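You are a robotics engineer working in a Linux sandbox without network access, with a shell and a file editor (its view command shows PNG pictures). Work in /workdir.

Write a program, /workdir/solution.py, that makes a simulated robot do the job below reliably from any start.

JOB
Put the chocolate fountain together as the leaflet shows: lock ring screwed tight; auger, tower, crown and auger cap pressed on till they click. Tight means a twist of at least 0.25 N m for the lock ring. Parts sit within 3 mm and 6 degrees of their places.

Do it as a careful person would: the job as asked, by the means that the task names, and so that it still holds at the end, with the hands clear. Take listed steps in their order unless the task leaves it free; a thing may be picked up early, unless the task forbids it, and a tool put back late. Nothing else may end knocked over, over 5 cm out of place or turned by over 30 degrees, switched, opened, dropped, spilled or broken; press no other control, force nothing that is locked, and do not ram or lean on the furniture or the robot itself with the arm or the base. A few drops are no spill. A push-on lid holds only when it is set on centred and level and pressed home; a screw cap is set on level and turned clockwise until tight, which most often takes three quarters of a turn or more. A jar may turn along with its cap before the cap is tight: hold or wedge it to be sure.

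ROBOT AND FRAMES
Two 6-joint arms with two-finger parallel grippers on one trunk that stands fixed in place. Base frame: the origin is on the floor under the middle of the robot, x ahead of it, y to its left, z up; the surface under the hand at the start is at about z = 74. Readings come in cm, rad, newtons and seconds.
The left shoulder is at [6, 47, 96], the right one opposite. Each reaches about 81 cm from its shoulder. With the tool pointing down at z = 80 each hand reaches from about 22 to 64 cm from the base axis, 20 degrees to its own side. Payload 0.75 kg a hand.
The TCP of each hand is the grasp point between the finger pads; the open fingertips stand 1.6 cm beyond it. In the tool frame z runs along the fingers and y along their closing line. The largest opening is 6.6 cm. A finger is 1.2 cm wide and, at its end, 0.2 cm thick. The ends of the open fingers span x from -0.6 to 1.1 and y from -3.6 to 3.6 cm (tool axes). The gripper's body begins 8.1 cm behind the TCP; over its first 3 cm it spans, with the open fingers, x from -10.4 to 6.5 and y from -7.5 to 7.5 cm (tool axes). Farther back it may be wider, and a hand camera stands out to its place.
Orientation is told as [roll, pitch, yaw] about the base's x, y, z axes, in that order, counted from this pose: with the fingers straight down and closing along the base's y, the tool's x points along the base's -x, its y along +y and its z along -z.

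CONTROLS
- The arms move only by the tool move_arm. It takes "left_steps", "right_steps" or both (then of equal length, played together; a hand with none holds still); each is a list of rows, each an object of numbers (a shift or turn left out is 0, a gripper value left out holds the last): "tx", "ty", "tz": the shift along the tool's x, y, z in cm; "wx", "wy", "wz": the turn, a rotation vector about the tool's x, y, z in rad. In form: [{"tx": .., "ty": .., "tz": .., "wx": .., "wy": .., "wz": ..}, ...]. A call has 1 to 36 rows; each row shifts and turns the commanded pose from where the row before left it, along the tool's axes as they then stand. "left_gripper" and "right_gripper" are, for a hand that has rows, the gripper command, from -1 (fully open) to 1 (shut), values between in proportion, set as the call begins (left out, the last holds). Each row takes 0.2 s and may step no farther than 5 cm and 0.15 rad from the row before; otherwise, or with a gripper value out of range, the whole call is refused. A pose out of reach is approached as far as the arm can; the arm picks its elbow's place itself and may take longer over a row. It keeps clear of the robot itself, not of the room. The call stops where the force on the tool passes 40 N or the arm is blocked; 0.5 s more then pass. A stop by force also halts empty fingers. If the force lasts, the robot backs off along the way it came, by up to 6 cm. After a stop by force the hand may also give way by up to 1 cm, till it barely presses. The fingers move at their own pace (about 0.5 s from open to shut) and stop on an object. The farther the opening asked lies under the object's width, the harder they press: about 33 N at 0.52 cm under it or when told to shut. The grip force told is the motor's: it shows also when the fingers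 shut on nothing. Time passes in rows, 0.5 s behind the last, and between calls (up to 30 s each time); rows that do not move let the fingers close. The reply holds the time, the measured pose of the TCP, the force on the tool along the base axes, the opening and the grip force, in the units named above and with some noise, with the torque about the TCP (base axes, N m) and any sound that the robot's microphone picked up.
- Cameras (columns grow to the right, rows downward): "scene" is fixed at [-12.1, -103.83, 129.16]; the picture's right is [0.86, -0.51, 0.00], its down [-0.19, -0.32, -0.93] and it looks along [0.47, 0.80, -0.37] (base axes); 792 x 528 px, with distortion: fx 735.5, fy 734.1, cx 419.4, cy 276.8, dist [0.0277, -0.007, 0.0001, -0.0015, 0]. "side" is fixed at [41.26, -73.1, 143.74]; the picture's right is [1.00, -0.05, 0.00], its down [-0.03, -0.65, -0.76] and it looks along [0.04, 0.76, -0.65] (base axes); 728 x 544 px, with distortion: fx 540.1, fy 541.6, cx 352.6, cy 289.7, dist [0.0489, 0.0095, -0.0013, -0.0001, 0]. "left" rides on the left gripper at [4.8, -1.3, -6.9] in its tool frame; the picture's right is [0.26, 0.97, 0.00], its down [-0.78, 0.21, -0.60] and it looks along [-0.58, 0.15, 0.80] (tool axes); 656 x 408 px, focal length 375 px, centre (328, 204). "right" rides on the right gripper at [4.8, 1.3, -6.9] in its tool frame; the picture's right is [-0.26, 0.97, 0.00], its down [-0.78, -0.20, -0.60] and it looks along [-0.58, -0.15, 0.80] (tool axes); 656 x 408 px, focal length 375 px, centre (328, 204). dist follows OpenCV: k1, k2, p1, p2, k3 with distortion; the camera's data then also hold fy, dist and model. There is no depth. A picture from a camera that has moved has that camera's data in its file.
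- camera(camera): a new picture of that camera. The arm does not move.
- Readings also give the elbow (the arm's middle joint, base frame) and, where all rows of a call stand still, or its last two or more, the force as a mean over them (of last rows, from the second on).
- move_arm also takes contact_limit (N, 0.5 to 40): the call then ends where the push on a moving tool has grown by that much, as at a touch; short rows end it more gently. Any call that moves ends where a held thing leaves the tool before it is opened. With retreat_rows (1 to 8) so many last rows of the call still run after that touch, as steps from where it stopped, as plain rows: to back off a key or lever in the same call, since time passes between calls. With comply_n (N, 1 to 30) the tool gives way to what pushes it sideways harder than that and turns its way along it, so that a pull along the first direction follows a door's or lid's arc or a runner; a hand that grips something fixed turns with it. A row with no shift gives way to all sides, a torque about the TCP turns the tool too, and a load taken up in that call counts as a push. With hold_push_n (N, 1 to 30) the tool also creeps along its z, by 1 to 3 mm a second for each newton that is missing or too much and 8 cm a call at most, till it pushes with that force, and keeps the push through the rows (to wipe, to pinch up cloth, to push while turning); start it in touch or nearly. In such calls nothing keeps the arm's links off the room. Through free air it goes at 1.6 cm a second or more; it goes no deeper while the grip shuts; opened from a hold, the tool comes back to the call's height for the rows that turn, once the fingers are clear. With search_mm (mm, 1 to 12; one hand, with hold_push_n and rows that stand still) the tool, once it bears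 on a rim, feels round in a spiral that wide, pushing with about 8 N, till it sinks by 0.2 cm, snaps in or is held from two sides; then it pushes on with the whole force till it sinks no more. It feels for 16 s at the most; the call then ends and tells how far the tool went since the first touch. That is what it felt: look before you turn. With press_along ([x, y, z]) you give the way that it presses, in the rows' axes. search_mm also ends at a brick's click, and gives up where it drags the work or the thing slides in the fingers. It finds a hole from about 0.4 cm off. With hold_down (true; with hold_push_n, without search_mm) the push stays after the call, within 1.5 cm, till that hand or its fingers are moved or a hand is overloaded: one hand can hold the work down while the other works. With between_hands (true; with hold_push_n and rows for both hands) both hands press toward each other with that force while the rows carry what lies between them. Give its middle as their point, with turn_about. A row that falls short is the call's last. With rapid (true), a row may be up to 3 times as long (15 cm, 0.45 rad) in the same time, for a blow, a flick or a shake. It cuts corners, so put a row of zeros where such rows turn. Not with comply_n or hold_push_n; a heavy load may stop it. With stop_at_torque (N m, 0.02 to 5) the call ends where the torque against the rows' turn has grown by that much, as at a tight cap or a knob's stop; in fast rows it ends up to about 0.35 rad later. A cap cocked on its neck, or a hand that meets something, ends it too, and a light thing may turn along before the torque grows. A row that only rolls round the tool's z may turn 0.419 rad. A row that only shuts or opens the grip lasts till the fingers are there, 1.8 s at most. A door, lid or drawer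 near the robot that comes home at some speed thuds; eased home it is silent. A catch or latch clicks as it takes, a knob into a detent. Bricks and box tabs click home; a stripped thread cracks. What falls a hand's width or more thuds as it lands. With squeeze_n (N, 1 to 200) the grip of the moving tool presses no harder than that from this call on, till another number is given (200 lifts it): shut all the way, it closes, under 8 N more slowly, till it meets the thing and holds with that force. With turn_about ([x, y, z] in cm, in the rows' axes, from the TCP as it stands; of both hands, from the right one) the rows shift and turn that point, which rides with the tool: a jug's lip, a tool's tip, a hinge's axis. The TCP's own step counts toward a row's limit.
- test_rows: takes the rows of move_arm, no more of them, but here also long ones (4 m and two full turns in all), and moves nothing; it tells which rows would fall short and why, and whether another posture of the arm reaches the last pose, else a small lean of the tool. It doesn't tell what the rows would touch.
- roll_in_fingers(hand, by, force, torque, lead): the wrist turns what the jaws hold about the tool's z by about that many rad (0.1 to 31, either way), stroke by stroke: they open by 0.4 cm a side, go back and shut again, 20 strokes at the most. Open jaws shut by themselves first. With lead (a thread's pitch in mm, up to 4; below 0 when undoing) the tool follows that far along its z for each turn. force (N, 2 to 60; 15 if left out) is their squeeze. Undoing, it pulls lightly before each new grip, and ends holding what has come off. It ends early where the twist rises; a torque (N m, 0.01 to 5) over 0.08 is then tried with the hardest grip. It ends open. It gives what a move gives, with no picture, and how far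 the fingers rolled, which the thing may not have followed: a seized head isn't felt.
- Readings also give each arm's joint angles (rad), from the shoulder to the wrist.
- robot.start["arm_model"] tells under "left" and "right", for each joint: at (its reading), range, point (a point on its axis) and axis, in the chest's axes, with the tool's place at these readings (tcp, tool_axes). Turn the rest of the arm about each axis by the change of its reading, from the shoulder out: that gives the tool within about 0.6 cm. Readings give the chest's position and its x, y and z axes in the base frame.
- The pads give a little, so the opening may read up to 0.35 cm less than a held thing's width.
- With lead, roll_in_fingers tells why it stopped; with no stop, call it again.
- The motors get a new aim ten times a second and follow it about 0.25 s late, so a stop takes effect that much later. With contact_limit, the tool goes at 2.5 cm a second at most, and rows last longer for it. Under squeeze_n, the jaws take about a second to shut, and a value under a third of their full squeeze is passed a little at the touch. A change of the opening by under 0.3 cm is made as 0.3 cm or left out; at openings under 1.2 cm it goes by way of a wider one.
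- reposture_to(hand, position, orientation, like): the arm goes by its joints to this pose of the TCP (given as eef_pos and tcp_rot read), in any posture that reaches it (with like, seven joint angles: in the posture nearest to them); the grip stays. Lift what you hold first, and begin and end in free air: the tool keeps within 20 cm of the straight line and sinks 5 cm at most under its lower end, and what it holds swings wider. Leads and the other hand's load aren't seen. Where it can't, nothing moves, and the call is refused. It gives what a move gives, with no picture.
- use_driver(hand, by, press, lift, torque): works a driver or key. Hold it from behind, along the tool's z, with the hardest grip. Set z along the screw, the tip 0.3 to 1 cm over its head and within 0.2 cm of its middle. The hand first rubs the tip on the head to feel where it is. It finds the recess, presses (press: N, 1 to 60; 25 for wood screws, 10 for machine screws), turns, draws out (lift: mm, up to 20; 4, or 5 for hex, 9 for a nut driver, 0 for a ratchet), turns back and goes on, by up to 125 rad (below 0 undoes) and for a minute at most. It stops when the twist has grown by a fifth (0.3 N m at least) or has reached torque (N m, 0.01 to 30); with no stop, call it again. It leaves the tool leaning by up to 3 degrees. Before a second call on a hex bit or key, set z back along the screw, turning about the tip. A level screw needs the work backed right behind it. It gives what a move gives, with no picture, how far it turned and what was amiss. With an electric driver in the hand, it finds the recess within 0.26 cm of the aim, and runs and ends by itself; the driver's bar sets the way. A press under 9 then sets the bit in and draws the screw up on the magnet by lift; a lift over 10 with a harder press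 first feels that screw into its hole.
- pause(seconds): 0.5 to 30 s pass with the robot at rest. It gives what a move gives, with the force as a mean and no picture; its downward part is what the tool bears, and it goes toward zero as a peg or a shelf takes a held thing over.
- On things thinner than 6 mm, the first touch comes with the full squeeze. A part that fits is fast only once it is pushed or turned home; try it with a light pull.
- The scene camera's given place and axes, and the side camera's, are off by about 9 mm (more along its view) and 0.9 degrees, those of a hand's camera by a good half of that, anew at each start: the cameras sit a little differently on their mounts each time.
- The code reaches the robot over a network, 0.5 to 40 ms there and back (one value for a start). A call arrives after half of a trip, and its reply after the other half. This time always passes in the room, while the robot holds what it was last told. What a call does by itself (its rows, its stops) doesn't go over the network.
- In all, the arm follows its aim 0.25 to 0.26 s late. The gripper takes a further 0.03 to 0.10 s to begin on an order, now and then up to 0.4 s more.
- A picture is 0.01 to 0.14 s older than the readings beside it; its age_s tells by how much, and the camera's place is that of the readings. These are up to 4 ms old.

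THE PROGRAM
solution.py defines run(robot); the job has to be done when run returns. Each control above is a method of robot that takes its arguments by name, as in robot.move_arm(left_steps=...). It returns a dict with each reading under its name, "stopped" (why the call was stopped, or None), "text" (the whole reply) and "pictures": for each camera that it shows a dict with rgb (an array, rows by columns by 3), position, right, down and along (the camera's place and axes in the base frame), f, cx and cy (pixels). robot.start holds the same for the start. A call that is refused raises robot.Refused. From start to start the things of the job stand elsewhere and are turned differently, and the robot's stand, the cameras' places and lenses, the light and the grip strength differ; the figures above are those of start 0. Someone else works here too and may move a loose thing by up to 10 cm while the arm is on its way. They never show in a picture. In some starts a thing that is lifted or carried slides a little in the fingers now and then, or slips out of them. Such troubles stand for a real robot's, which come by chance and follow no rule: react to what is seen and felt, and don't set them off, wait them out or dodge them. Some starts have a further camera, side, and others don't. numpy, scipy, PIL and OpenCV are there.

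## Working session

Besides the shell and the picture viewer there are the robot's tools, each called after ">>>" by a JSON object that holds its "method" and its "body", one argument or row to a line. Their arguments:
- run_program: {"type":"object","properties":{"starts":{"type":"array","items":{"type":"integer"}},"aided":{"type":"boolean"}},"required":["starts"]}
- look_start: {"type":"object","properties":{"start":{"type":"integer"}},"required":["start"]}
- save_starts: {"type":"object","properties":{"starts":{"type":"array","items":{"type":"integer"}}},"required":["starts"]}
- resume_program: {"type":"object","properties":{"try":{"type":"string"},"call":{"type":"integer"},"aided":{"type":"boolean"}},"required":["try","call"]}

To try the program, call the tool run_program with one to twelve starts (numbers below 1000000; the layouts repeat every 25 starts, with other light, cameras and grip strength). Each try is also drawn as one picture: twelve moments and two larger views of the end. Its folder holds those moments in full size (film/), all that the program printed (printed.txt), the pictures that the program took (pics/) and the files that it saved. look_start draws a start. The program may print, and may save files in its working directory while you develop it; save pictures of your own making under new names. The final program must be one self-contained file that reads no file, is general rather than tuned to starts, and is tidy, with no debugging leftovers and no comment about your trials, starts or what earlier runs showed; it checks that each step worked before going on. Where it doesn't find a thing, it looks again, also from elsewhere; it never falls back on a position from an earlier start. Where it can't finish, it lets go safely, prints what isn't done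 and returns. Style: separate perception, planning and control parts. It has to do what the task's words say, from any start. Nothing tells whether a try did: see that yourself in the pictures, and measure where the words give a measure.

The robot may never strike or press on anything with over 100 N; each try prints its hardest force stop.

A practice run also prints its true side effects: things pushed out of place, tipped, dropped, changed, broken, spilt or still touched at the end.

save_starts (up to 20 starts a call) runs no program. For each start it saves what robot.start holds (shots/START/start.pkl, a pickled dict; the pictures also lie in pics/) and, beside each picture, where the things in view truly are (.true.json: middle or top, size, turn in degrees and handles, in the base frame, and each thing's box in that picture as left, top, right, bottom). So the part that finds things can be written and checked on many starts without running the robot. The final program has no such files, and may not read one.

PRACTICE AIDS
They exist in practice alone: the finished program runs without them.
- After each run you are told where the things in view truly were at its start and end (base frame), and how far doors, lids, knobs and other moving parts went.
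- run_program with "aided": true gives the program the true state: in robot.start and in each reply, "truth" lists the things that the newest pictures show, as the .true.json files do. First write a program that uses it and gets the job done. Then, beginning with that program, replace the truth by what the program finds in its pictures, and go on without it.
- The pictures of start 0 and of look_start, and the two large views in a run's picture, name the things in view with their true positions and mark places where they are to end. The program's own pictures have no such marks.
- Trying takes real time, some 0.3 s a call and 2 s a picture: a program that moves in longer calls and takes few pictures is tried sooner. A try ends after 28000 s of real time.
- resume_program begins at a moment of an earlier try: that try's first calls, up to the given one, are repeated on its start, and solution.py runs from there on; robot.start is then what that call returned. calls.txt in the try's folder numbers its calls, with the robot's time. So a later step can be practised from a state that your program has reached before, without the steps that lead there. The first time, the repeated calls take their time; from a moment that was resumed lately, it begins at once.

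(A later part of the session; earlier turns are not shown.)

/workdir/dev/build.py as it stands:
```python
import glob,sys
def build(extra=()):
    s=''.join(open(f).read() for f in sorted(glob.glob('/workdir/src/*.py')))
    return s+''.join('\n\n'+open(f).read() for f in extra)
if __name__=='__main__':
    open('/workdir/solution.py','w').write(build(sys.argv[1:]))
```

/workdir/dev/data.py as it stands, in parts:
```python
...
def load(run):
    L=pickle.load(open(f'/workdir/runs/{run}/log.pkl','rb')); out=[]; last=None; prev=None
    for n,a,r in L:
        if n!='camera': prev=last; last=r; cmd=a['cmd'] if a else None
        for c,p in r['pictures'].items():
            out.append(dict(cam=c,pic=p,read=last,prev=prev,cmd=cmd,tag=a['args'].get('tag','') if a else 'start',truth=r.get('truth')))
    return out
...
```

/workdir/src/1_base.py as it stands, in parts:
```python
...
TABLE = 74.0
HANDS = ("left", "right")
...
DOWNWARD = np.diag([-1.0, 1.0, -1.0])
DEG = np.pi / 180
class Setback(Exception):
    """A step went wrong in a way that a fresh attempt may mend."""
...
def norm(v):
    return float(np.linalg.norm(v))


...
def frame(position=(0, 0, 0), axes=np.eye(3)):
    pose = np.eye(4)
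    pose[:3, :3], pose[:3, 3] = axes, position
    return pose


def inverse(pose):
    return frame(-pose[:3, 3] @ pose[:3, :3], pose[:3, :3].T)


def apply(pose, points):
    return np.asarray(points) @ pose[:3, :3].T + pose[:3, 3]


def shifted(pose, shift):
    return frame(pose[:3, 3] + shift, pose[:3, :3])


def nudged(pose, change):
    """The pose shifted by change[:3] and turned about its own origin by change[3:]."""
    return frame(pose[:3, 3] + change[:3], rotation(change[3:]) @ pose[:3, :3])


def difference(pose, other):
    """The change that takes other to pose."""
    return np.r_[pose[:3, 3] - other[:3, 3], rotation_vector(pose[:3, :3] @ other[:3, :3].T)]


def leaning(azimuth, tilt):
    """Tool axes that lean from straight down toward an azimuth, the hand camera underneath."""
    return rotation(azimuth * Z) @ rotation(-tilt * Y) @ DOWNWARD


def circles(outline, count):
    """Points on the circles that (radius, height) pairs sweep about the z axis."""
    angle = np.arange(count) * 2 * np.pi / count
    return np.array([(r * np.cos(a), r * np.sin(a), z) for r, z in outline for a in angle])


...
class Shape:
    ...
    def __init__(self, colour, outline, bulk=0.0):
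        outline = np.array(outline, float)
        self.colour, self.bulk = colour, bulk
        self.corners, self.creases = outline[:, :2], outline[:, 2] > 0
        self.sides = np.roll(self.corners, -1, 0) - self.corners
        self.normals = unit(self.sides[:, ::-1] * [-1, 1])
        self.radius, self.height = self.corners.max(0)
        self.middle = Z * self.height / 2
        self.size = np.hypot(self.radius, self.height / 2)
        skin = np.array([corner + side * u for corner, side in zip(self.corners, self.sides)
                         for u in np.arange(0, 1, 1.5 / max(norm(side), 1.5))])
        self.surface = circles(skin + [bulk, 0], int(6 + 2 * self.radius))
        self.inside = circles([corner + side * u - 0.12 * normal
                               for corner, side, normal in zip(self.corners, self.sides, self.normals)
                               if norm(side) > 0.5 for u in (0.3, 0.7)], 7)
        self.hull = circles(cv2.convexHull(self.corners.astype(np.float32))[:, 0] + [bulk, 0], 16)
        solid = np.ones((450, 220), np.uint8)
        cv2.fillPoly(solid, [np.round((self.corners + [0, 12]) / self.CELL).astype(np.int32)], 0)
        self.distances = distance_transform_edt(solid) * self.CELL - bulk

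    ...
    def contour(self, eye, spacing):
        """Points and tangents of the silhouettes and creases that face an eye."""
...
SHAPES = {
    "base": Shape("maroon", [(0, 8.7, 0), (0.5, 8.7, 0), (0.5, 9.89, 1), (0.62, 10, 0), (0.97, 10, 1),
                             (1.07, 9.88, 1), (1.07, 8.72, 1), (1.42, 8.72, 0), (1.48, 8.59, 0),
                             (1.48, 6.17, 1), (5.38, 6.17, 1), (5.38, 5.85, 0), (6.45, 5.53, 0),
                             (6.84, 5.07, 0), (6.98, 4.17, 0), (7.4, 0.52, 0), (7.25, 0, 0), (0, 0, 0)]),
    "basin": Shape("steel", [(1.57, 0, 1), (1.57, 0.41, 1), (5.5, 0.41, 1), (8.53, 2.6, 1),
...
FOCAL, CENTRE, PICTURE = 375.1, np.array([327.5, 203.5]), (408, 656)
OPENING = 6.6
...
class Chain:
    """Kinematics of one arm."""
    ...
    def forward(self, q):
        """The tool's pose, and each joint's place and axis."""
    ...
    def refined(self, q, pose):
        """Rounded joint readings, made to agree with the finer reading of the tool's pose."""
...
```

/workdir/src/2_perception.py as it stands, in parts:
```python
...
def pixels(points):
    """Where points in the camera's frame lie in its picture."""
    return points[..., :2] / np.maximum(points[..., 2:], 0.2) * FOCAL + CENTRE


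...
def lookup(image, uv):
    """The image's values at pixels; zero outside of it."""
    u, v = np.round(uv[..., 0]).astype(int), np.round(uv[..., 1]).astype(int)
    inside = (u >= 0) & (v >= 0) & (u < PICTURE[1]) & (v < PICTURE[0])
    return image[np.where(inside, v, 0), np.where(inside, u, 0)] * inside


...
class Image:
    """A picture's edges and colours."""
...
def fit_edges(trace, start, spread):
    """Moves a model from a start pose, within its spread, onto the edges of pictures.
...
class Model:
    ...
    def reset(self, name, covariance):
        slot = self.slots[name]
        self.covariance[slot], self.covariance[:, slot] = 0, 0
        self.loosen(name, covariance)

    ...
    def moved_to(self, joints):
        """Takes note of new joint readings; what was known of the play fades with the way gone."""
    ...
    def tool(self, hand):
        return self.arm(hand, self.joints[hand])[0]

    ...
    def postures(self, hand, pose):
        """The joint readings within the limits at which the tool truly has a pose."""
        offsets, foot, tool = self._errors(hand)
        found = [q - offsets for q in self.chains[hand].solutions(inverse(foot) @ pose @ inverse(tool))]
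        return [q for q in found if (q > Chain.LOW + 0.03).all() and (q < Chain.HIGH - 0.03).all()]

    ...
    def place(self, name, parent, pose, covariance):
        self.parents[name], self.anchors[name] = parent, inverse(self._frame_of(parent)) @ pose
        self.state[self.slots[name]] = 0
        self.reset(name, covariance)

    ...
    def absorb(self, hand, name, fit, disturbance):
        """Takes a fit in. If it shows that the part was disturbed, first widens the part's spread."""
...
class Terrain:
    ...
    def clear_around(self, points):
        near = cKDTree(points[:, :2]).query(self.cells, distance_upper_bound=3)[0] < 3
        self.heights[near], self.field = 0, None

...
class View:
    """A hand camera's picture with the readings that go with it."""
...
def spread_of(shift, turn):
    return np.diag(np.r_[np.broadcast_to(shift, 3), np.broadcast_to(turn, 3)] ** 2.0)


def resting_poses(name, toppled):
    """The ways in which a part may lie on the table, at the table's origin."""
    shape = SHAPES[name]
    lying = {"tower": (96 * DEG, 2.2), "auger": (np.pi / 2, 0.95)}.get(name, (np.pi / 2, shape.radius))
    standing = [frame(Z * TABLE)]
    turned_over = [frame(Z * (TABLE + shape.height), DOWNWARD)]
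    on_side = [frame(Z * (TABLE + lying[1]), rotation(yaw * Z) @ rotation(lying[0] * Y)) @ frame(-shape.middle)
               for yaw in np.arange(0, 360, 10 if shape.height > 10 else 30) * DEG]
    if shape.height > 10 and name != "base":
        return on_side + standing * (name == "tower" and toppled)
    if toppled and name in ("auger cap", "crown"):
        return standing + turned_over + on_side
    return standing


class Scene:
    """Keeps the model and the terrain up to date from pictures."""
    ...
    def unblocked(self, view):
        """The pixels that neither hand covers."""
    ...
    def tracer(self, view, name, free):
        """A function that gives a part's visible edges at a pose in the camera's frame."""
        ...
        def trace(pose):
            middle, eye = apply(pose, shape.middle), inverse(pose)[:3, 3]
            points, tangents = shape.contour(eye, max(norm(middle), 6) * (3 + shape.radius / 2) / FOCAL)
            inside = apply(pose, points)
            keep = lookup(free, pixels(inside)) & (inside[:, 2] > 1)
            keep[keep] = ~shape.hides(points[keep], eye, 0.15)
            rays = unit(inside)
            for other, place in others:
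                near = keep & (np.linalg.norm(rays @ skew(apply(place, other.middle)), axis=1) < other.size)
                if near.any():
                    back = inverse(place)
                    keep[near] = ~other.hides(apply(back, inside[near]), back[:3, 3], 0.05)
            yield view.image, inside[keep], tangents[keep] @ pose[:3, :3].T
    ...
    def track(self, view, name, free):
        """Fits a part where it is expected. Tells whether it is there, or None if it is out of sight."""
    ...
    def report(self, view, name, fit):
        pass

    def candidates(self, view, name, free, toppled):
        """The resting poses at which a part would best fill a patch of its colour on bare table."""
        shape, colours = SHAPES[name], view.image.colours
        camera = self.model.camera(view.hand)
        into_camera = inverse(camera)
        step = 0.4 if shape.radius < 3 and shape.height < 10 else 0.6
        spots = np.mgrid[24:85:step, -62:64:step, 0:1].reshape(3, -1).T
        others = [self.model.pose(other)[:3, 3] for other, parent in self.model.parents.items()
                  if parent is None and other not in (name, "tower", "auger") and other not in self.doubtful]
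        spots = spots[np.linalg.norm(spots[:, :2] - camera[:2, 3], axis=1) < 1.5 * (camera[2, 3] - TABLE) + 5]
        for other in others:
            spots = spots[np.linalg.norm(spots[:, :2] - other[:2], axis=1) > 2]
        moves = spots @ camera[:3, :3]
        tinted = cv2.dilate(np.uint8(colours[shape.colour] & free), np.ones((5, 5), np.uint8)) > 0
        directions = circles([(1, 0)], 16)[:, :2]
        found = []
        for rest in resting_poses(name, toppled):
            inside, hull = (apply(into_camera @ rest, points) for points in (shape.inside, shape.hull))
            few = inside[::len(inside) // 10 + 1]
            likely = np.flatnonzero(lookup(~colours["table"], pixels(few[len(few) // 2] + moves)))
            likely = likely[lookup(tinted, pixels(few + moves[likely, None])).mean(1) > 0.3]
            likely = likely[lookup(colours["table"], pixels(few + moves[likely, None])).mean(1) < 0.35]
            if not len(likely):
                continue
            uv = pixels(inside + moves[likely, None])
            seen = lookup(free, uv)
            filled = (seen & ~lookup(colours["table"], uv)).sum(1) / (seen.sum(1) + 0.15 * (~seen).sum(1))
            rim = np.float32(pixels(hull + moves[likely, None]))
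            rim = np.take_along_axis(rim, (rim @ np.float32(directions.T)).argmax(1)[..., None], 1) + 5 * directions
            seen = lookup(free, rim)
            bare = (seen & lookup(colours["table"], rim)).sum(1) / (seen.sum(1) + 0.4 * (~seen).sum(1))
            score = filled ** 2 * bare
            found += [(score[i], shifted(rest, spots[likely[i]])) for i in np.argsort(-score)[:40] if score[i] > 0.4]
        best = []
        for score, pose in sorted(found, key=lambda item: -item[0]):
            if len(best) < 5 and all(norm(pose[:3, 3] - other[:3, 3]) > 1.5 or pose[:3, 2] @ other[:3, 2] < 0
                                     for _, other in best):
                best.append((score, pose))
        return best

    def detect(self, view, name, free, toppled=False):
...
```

View /workdir/dev/v.png

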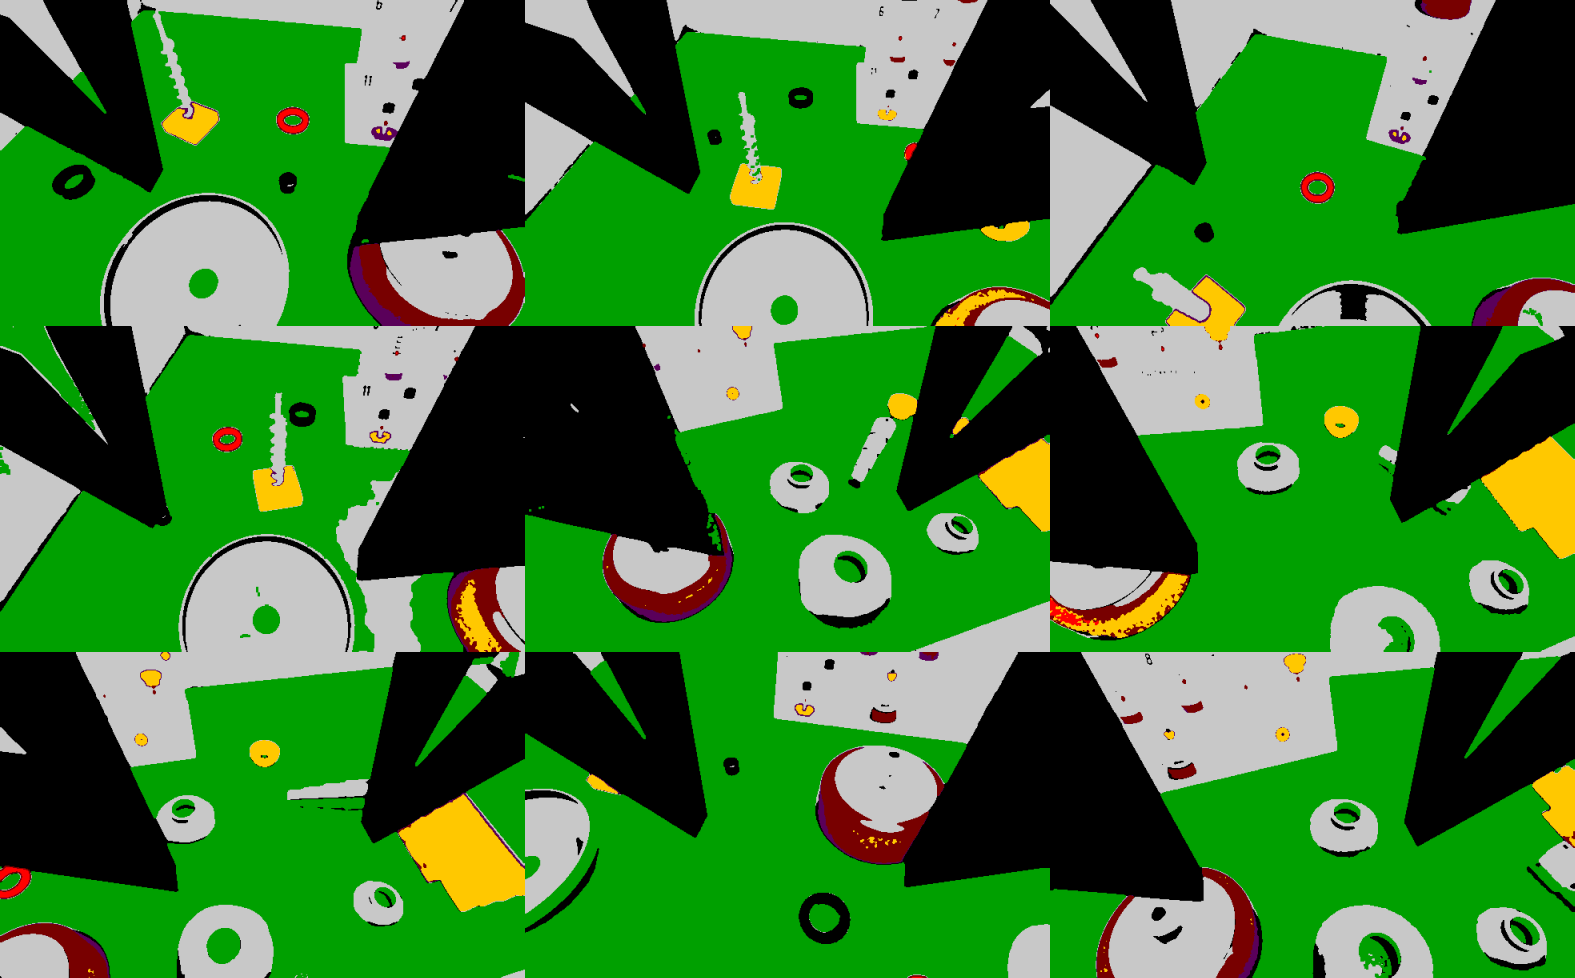

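```bash
cd /workdir/src; python - <<'E'
import re
s=open('1_base.py').read()
old=s[s.index("        self.inside = circles("):s.index("        self.hull = ")]
new='''        areas = np.cumsum(np.linalg.norm(self.sides, axis=1) * (self.corners[:, 0] + self.sides[:, 0] / 2))
        side, u = np.divmod(np.interp(np.arange(0.5, 80) / 80, np.r_[0, areas / areas[-1]], range(len(areas) + 1)), 1)
        side, angle = side.astype(int), np.arange(80) * 2.4
        r, z = (self.corners[side] + u[:, None] * self.sides[side] - 0.12 * self.normals[side]).T
        self.inside = np.c_[r * np.cos(angle), r * np.sin(angle), z]
'''
s=s.replace(old,new); open('1_base.py','w').write(s)
s=open('2_perception.py').read()
old=s[s.index("    def candidates("):]
new='''    def candidates(self, view, name, free, toppled):
        """The resting poses at which a part would best fill a patch of its colour on bare table."""
        shape, colours, model = SHAPES[name], view.image.colours, self.model
        camera = model.camera(view.hand)
        into_camera = inverse(camera)
        step = 0.4 if shape.size < 3.2 else 0.6
        spots = np.mgrid[24:85:step, -62:64:step, 0:1].reshape(3, -1).T
        spots = spots[np.linalg.norm(spots[:, :2] - camera[:2, 3], axis=1) < 1.5 * (camera[2, 3] - TABLE) + 5]
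        known = np.zeros(PICTURE, np.uint8)
        for other in model.parents.keys() - self.doubtful - {name}:
            rim = apply(into_camera @ model.pose(other), SHAPES[other].hull)
            if rim[:, 2].min() > 1:
                cv2.fillConvexPoly(known, cv2.convexHull(np.round(pixels(rim)).astype(np.int32)), 1)
        free = free & (known == 0)
        tinted = cv2.dilate(np.uint8(colours[shape.colour] & free), np.ones((7, 7), np.uint8)) > 0
        moves, directions = np.float32(spots @ camera[:3, :3]), np.float32(circles([(1, 0)], 16)[:, :2])
        found = []
        for rest in resting_poses(name, toppled):
            inside, hull = (np.float32(apply(into_camera @ rest, points)) for points in (shape.inside, shape.hull))
            likely = np.flatnonzero(lookup(tinted, pixels(inside[::27] + moves[:, None])).any(1))
            few = pixels(inside[::7] + moves[likely, None])
            likely = likely[(lookup(tinted, few).mean(1) > 0.3) & (lookup(colours["table"], few).mean(1) < 0.55)]
            rim = np.float32(pixels(hull + moves[likely, None]))
            rim = np.take_along_axis(rim, (rim @ directions.T).argmax(1)[..., None], 1) + 4 * directions
            seen = lookup(free, rim)
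            bare = (seen & lookup(colours["table"], rim)).sum(1) / (seen.sum(1) + 0.3 * (~seen).sum(1))
            likely, bare = likely[bare > 0.5], bare[bare > 0.5]
            uv = pixels(inside + moves[likely, None])
            seen = lookup(free, uv)
            filled = (seen & ~lookup(colours["table"], uv)).sum(1) / (seen.sum(1) + 0.2 * (~seen).sum(1))
            score = filled * bare * (lookup(colours[shape.colour], uv).sum(1) > 0.25 * seen.sum(1))
            found += [(score[i], shifted(rest, spots[likely[i]])) for i in np.argsort(-score)[:60] if score[i] > 0.4]
        best = []
        for score, pose in sorted(found, key=lambda item: -item[0]):
            if len(best) < 6 and all(np.abs(apply(pose, shape.hull[:1] * Z) - apply(other, shape.hull[:1] * Z)).max() > 1.5
                                     or pose[:3, 2] @ other[:3, 2] < 0.9 for _, other in best):
                best.append((score, pose))
        return best

    def spot(self, view, name, free, toppled=False):
        """A part's best fit anywhere on the table in a picture: (merit, resting pose, fit) or None."""
        camera, standing_auger = self.model.camera(view.hand), name == "auger" and not toppled
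        turn = np.kron(np.eye(2), camera[:3, :3].T)
        found = []
        for score, pose in self.candidates(view, "block" if standing_auger else name, free, toppled):
            pose = shifted(pose, Z * 0.5 * standing_auger)
            spread = spread_of(0.6, (0.03, 0.03, 0.1 if abs(pose[2, 2]) < 0.5 else 0.03))
            trace = self.tracer(view, name, free)
            fit = fit_edges(trace, inverse(camera) @ pose, turn @ spread @ turn.T)
            if fit and fit.count >= 22:
                whole = len(SHAPES[name].contour(inverse(fit.pose)[:3, 3], spacing_for(name, fit.pose))[0])
                lenient = 0.25 * (name == "auger")
                if fit.quality + lenient > 0.65 and fit.count > 0.4 * whole:
                    found.append(((fit.quality + lenient) * score * min(1.0, 1.5 * fit.count / whole), pose, fit))
        return max(found, key=lambda item: item[0], default=None)

    def adopt(self, view, name, pose, fit):
        """Enters a spotted part into the model."""
        spread = (spread_of((5, 5, 0.3), (0.02, 0.02, 0.3)) if abs(pose[2, 2]) < 0.5 else
                  spread_of((5, 5, 0.02), 0.012 if name == "auger" else 0.001))
        self.model.place(name, None, pose, spread)
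        self.model.absorb(view.hand, name, fit, np.zeros((6, 6)))
        self.doubtful.discard(name)
        self.move_block_along(name)

    def move_block_along(self, name):
        model = self.model
        if name == "auger" and model.parents[name] is None and model.pose(name)[2, 2] > 0.9:
            model.place("block", None, frame([*model.pose(name)[:2, 3], TABLE]), np.zeros((6, 6)))

    def study(self, view, names=None):
        """Updates the model from a picture. Tells for the parts in sight whether they are there."""
        model = self.model
        model.moved_to(view.joints)
        free, verdicts = self.unblocked(view), {}
        for name in SHAPES:
            if name in model.parents and name != "block" and (names is None or name in names):
                verdict = self.track(view, name, free)
                if verdict is not None:
                    verdicts[name] = verdict
                if verdict:
                    self.doubtful.discard(name)
                    self.move_block_along(name)
        return verdicts

    def search(self, views, name, toppled=False):
        """Looks for a part in all of some pictures, and enters its best sighting into the model."""
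        sightings = []
        for view in views:
            self.model.moved_to(view.joints)
            found = self.spot(view, name, self.unblocked(view), toppled)
            if found:
                sightings.append((*found, view))
        if not sightings:
            return False
        merit, pose, fit, view = max(sightings, key=lambda item: item[0])
        self.model.moved_to(view.joints)
        self.report(view, name + " spotted %.2f" % merit, fit)
        self.adopt(view, name, pose, fit)
        return True

    def take_stock(self, views):
        """Finds the parts in overview pictures, and calibrates the arms on them."""
        model = self.model
        for name in SHAPES:
            if name not in model.parents and name != "block" and self.search(views, name):
                for view in views:
                    self.study(view, [name])
        for hand in HANDS:
            model.reset(hand, np.diag(model.ARM ** 2))
        for name in model.parents:
            lying = abs(model.pose(name)[2, 2]) < 0.5
            model.reset(name, spread_of((2, 2, 0.3), 0.05) if lying else
                        spread_of((2, 2, 0.01), 0.012 if name == "auger" else 0.001))
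        votes = [self.study(view) for view in views]
        for name in model.parents.keys() - {"block"}:
            if sum(vote.get(name) is True for vote in votes) <= sum(vote.get(name) is False for vote in votes) / 2:
                self.doubtful.add(name)
        for view in views:
            self.carve(view)
        for name in model.parents:
            self.terrain.clear_around(apply(model.pose(name), SHAPES[name].inside))

    def carve(self, view):
        self.model.moved_to(view.joints)
        self.terrain.carve(self.model.camera(view.hand), view.image.colours["table"] & self.unblocked(view))

'''
s=s.replace(old,new)
s=s.replace("""            middle, eye = apply(pose, shape.middle), inverse(pose)[:3, 3]
            points, tangents = shape.contour(eye, max(norm(middle), 6) * (3 + shape.radius / 2) / FOCAL)
""","""            eye = inverse(pose)[:3, 3]
            points, tangents = shape.contour(eye, spacing_for(name, pose))
""")
s=s.replace('''def resting_poses(''','''def spacing_for(name, pose):
    """How far apart to sample a part's edges at a pose in the camera's frame."""
    return max(norm(apply(pose, SHAPES[name].middle)), 6) * (3 + SHAPES[name].radius / 2) / FOCAL


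def resting_poses(''')
open('2_perception.py','w').write(s)
E
cat > 4_control.py <<'E'

# ======================================================================================
# Control
# ======================================================================================

class Rig:
    """The robot with its latest readings."""

    def __init__(self, robot):
        self.robot = robot
        self.chains = {hand: Chain(hand, robot.start) for hand in HANDS}
        self.scene = Scene(self.chains)
        self.model = self.scene.model
        self.note(robot.start)
        self.arms = {hand: Arm(self, hand) for hand in HANDS}

    def note(self, reply):
        self.reply = reply
        self.poses = {hand: frame(reply[hand + "_eef_pos"],
                                  Rotation.from_euler("xyz", reply[hand + "_tcp_rot"]).as_matrix() @ DOWNWARD)
                      for hand in HANDS}
        self.joints = {hand: self.chains[hand].refined(np.delete(reply[hand + "_joint angles"], 2), self.poses[hand])
                       for hand in HANDS}
        self.widths = {hand: reply[hand + "_width"] for hand in HANDS}
        self.model.moved_to(self.joints)
        return reply

    def view(self, hand):
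        picture = self.robot.camera(camera=hand)["pictures"][hand]
        return View(hand, Image(picture["rgb"]), self.joints, self.widths)


class Arm:
    """One soft arm. A joint moves only once its aim leads it by enough to overcome its friction."""

    STIFFNESS = np.array([70.0, 230.0, 220.0, 10.0, 100.0, 8.0])
    FRICTION = np.array([0.3, 0.8, 0.4, 0.25, 0.25, 0.45]) * DEG

    def __init__(self, rig, hand):
        self.rig, self.hand, self.chain, self.model = rig, hand, rig.chains[hand], rig.model
        self.aim = rig.poses[hand]
        self.bias, self.band = np.zeros(6), self.FRICTION.copy()

    @property
    def q(self):
        return self.rig.joints[self.hand]

    @property
    def width(self):
        return self.rig.widths[self.hand]

    @property
    def pose(self):
        return self.model.arm(self.hand, self.q)[0]

    @property
    def force(self):
        return np.array(self.rig.reply[self.hand + "_contact_force"])

    def send(self, aims, rest=0, **options):
        """Moves the aim through joint angles. Tells whether the arm went through with it."""
        rows = []
        for pose in (self.chain.forward(aim)[0] for aim in aims):
            change = difference(pose, self.aim)
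            count = int(max(norm(change[:3]) / 4.5, norm(change[3:]) / 0.14)) + 1
            for _ in range(count):
                row = np.r_[change[:3] @ self.aim[:3, :3], change[3:] @ self.aim[:3, :3]] / count
                rows.append(dict(zip(("tx", "ty", "tz", "wx", "wy", "wz"), row.tolist())))
                self.aim = nudged(self.aim, change / count)
        rows += [{}] * rest
        for first in range(0, len(rows), 36):
            reply = self.rig.note(self.rig.robot.move_arm(**{self.hand + "_steps": rows[first:first + 36]}, **options))
            if reply["stopped"] or "as far as the arm can" in reply["text"]:
                self.aim = self.rig.poses[self.hand]
                return False
        return True

    def grip(self, opening, squeeze=200):
        """Sets the fingers to an opening; at 0 they shut on what is there."""
        order = float(np.clip(1 - 2 * opening / OPENING, -1, 1))
        self.send([], rest=4 if opening == 0 else 2, squeeze_n=squeeze, **{self.hand + "_gripper": order})

    def swing(self, q):
        """Goes by the joints through free air."""
        pose = self.chain.forward(q)[0]
        angles = Rotation.from_matrix(pose[:3, :3] @ DOWNWARD).as_euler("xyz")
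        reply = self.rig.note(self.rig.robot.reposture_to(hand=self.hand, position=pose[:3, 3].tolist(),
                                                          orientation=angles.tolist(), like=np.insert(q, 2, 0).tolist()))
        self.aim = self.rig.poses[self.hand] if reply["stopped"] else pose
        return not reply["stopped"]

    def follow(self, path, learn=True, **options):
        """Moves through joint angles, leading each joint that has to move by its friction."""
        start, last, aims = self.q, self.q, []
        for q in path:
            heading = np.sign(q - last) * (abs(q - last) > 1e-6)
            aims.append(q + self.bias + heading * self.band)
            last = q
        done = self.send(aims, **options)
        if done and learn:
            miss = path[-1] - self.q
            moved = abs(self.q - start) > 0.03 * DEG
            miss = np.clip(miss + np.where(moved, 0, 0.15 * heading * self.band), -self.band, self.band) * abs(heading)
            self.bias = np.clip(self.bias + 0.5 * miss, -2 * self.FRICTION, 2 * self.FRICTION)
            self.band = np.clip(self.band + 0.25 * miss * heading, 0.5 * self.FRICTION, 1.6 * self.FRICTION)
        return done

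    def line(self, pose, pace):
        """Joint angles that take the tool straight to a true pose, in steps of a pace."""
        start, path = self.pose, [self.q]
        change = difference(pose, start)
        count = int(max(norm(change[:3]), 25 * norm(change[3:])) / pace) + 1
        for k in range(1, count + 1):
            options = self.model.postures(self.hand, nudged(start, change * k / count))
            if not options:
                raise Setback("a straight move leaves the arm's reach")
            path.append(min(options, key=lambda q: norm(q - path[-1])))
        return path[1:]

    def slide(self, pose, pace=1.2, **options):
        path = self.line(pose, pace)
        still = abs(path[-1] - self.q) < 0.04 * DEG
        return self.follow([np.where(still, self.q, q) for q in path], **options)

    def settle(self, pose, point, across, along, turn=0.8 * DEG, tries=10):
        """Brings a point of the tool to where a pose has it, moving as few joints as will do."""
        tolerance = np.array([across, across, along])
        for _ in range(tries):
            here = self.pose
            shift, twist = apply(pose, point) - apply(here, point), difference(pose, here)[3:]
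            if max(norm(shift[:2]) / across, abs(shift[2]) / along, norm(twist) / turn) < 1:
                return True
            jacobian = self.chain.jacobian(self.q, apply(here, point))
            if norm(shift) > 1 or norm(twist) > turn:
                step = self.line(pose, 1e3)[-1] - self.q
                step[3:] *= abs(step[3:]) > 0.25 * turn
            else:
                step = np.zeros(6)
            shift = (shift - jacobian[:3, 3:] @ step[3:]) / tolerance
            choices = []
            for used in itertools.product((0, 1), repeat=3):
                levers = jacobian[:3, :3] * used / tolerance[:, None]
                moves = np.linalg.lstsq(levers, shift, rcond=None)[0] * used
                choices.append((norm(levers @ moves - shift) ** 2 + 0.25 * sum(used), moves))
            step[:3] = min(choices, key=lambda choice: choice[0])[1]
            if not self.follow([self.q + step]):
                return False
        return False

    def push(self, force, point=np.zeros(3), about=None, rows=4):
        """Bears on what the tool touches with a force (N, base axes) at a point of the tool."""
        q = self.q if about is None else about
        torque = self.chain.jacobian(q, apply(self.pose, point))[:3].T @ force / 100
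        lead = torque / self.STIFFNESS
        aim = q + self.bias + lead + self.band * np.tanh(2 * lead / self.band)
        last = self.chain.refined(self.q, self.aim)
        return self.send([last + (aim - last) * (k + 1) / rows for k in range(rows)], rest=2)

    def relax(self):
        """Takes the aim back to where the arm is, so that it bears on nothing."""
        last = self.chain.refined(self.q, self.aim)
        return self.send([last + (self.q + self.bias - last) * (k + 1) / 3 for k in range(3)])

E
cat > ../dev/rec.py <<'E'
import pickle,time,traceback
np.set_printoptions(linewidth=220,suppress=True,precision=2)
LOG=[]; OUT=open('log.txt','w')
def log(*a): print(*a,file=OUT); OUT.flush()
class Recorder:
    def __init__(s,robot): s.robot=robot; s.start=robot.start; s.Refused=robot.Refused; s.n=0; LOG.append(('start',{},s.strip(robot.start)))
    def strip(s,r): return {k:({c:{a:b for a,b in p.items() if a!='rgb'} for c,p in v.items()} if k=='pictures' else v) for k,v in r.items()}
    def __getattr__(s,name):
        f=getattr(s.robot,name)
        def g(**kw):
            try: r=f(**kw)
            except s.Refused as e: LOG.append((name,kw,str(e))); log('REFUSED',name,e); raise
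            s.n+=1; LOG.append((name,kw,s.strip(r)))
            if name=='camera': log(f'#{s.n} camera',kw['camera'])
            else:
                h=kw.get('hand') or ('left' if 'left_steps' in kw else 'right')
                extra=[l for l in r['text'].split('\n') if not l.startswith(('t:','left_','right_','chest','left joints','right joints'))]
                log(f"#{s.n} t={r['t']} {name[:4]} {h[0]} n={len(kw.get(h+'_steps',[]))}",r[h+'_eef_pos'],'F',r[h+'_contact_force'],'w',r[h+'_width'],r[h+'_finger_force'],*extra)
            return r
        return g
def recorded(main):
    def run(robot):
        t=time.process_time()
        try: main(Recorder(robot))
        except Exception: log(traceback.format_exc()); print(traceback.format_exc()[-900:])
        log('cpu',time.process_time()-t); pickle.dump(LOG,open('log.pkl','wb'))
    return run
Scene.report=lambda s,v,n,f: log(f'     {n}: q={f.quality:.2f} n={f.count}')
E
cat > ../dev/x1.py <<'E'
OVERVIEWS = {"left": [(36, 46, -5, -25), (53, 46, 10, -8), (50, 25, -20, -5), (34, 24, -15, -27), (37, 7, -45, -10), (28, 40, -30, -15)],
             "right": [(34, -36, -5, -25), (53, -38, -5, -8), (50, -22, 15, -5), (34, -17, 15, -25), (38, -4, 50, -5), (28, -40, 30, -15)]}
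def main(robot):
    rig=Rig(robot); views=[]
    def at(h,x,y,a,t): return min(rig.model.postures(h,frame([x,y,106],leaning(a*DEG,t*DEG))),key=lambda q:-q[4])
    for h in HANDS: rig.arms[h].swing(at(h,*OVERVIEWS[h][-1]))
    for h in HANDS:
        arm=rig.arms[h]
        for v in OVERVIEWS[h]:
            q=at(h,*v); arm.swing(q); log('lag',np.degrees(q-arm.q)); views.append(rig.view(h))
run=recorded(main)
E
cd ../dev; python - <<'E'
import pickle
for st in range(15):
    d=pickle.load(open(f'/workdir/shots/{st}/start.pkl','rb')); print(st,d['left_eef_pos'],d['right_eef_pos'],d['left_tcp_rot'])
E
python build.py rec.py x1.py; python -c "import ast;ast.parse(open('/workdir/solution.py').read())"
```

```text
0 [37.43, 18.54, 99.86] [33.51, -10.87, 104.29] [0.014, 0.016, -0.002]
1 [33.38, 25.24, 102.92] [34.09, -8.73, 100.95] [0.014, 0.016, 0.0]
2 [36.6, 20.1, 101.26] [26.98, -10.39, 107.89] [0.014, 0.017, -0.002]
3 [42.13, 34.07, 105.15] [28.68, -2.18, 104.69] [0.007, 0.021, -0.002]
4 [32.01, 15.23, 105.84] [33.82, -9.89, 99.86] [0.016, 0.014, -0.002]
5 [43.78, 38.64, 104.05] [28.7, 0.93, 103.27] [0.007, 0.021, 0.0]
6 [40.89, 28.86, 102.11] [34.06, -9.08, 103.35] [0.01, 0.02, -0.002]
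7 [38.93, 24.28, 102.04] [33.19, -11.78, 97.83] [0.014, 0.017, -0.002]
8 [33.46, 11.45, 97.82] [33.5, -10.91, 97.78] [0.019, 0.014, -0.004]
9 [39.18, 24.06, 103.83] [33.68, -10.19, 100.57] [0.013, 0.017, -0.003]
10 [33.07, 12.48, 97.89] [31.42, -16.22, 107.41] [0.017, 0.014, -0.001]
11 [36.43, 20.42, 101.11] [38.91, -14.7, 97.82] [0.014, 0.016, -0.003]
12 [34.81, 23.11, 104.99] [26.86, -10.56, 106.8] [0.012, 0.016, -0.002]
13 [33.94, 31.53, 103.04] [28.35, -4.58, 104.03] [0.009, 0.018, 0.0]
14 [37.86, 29.83, 102.78] [34.75, -5.1, 101.46] [0.012, 0.019, -0.002]
```

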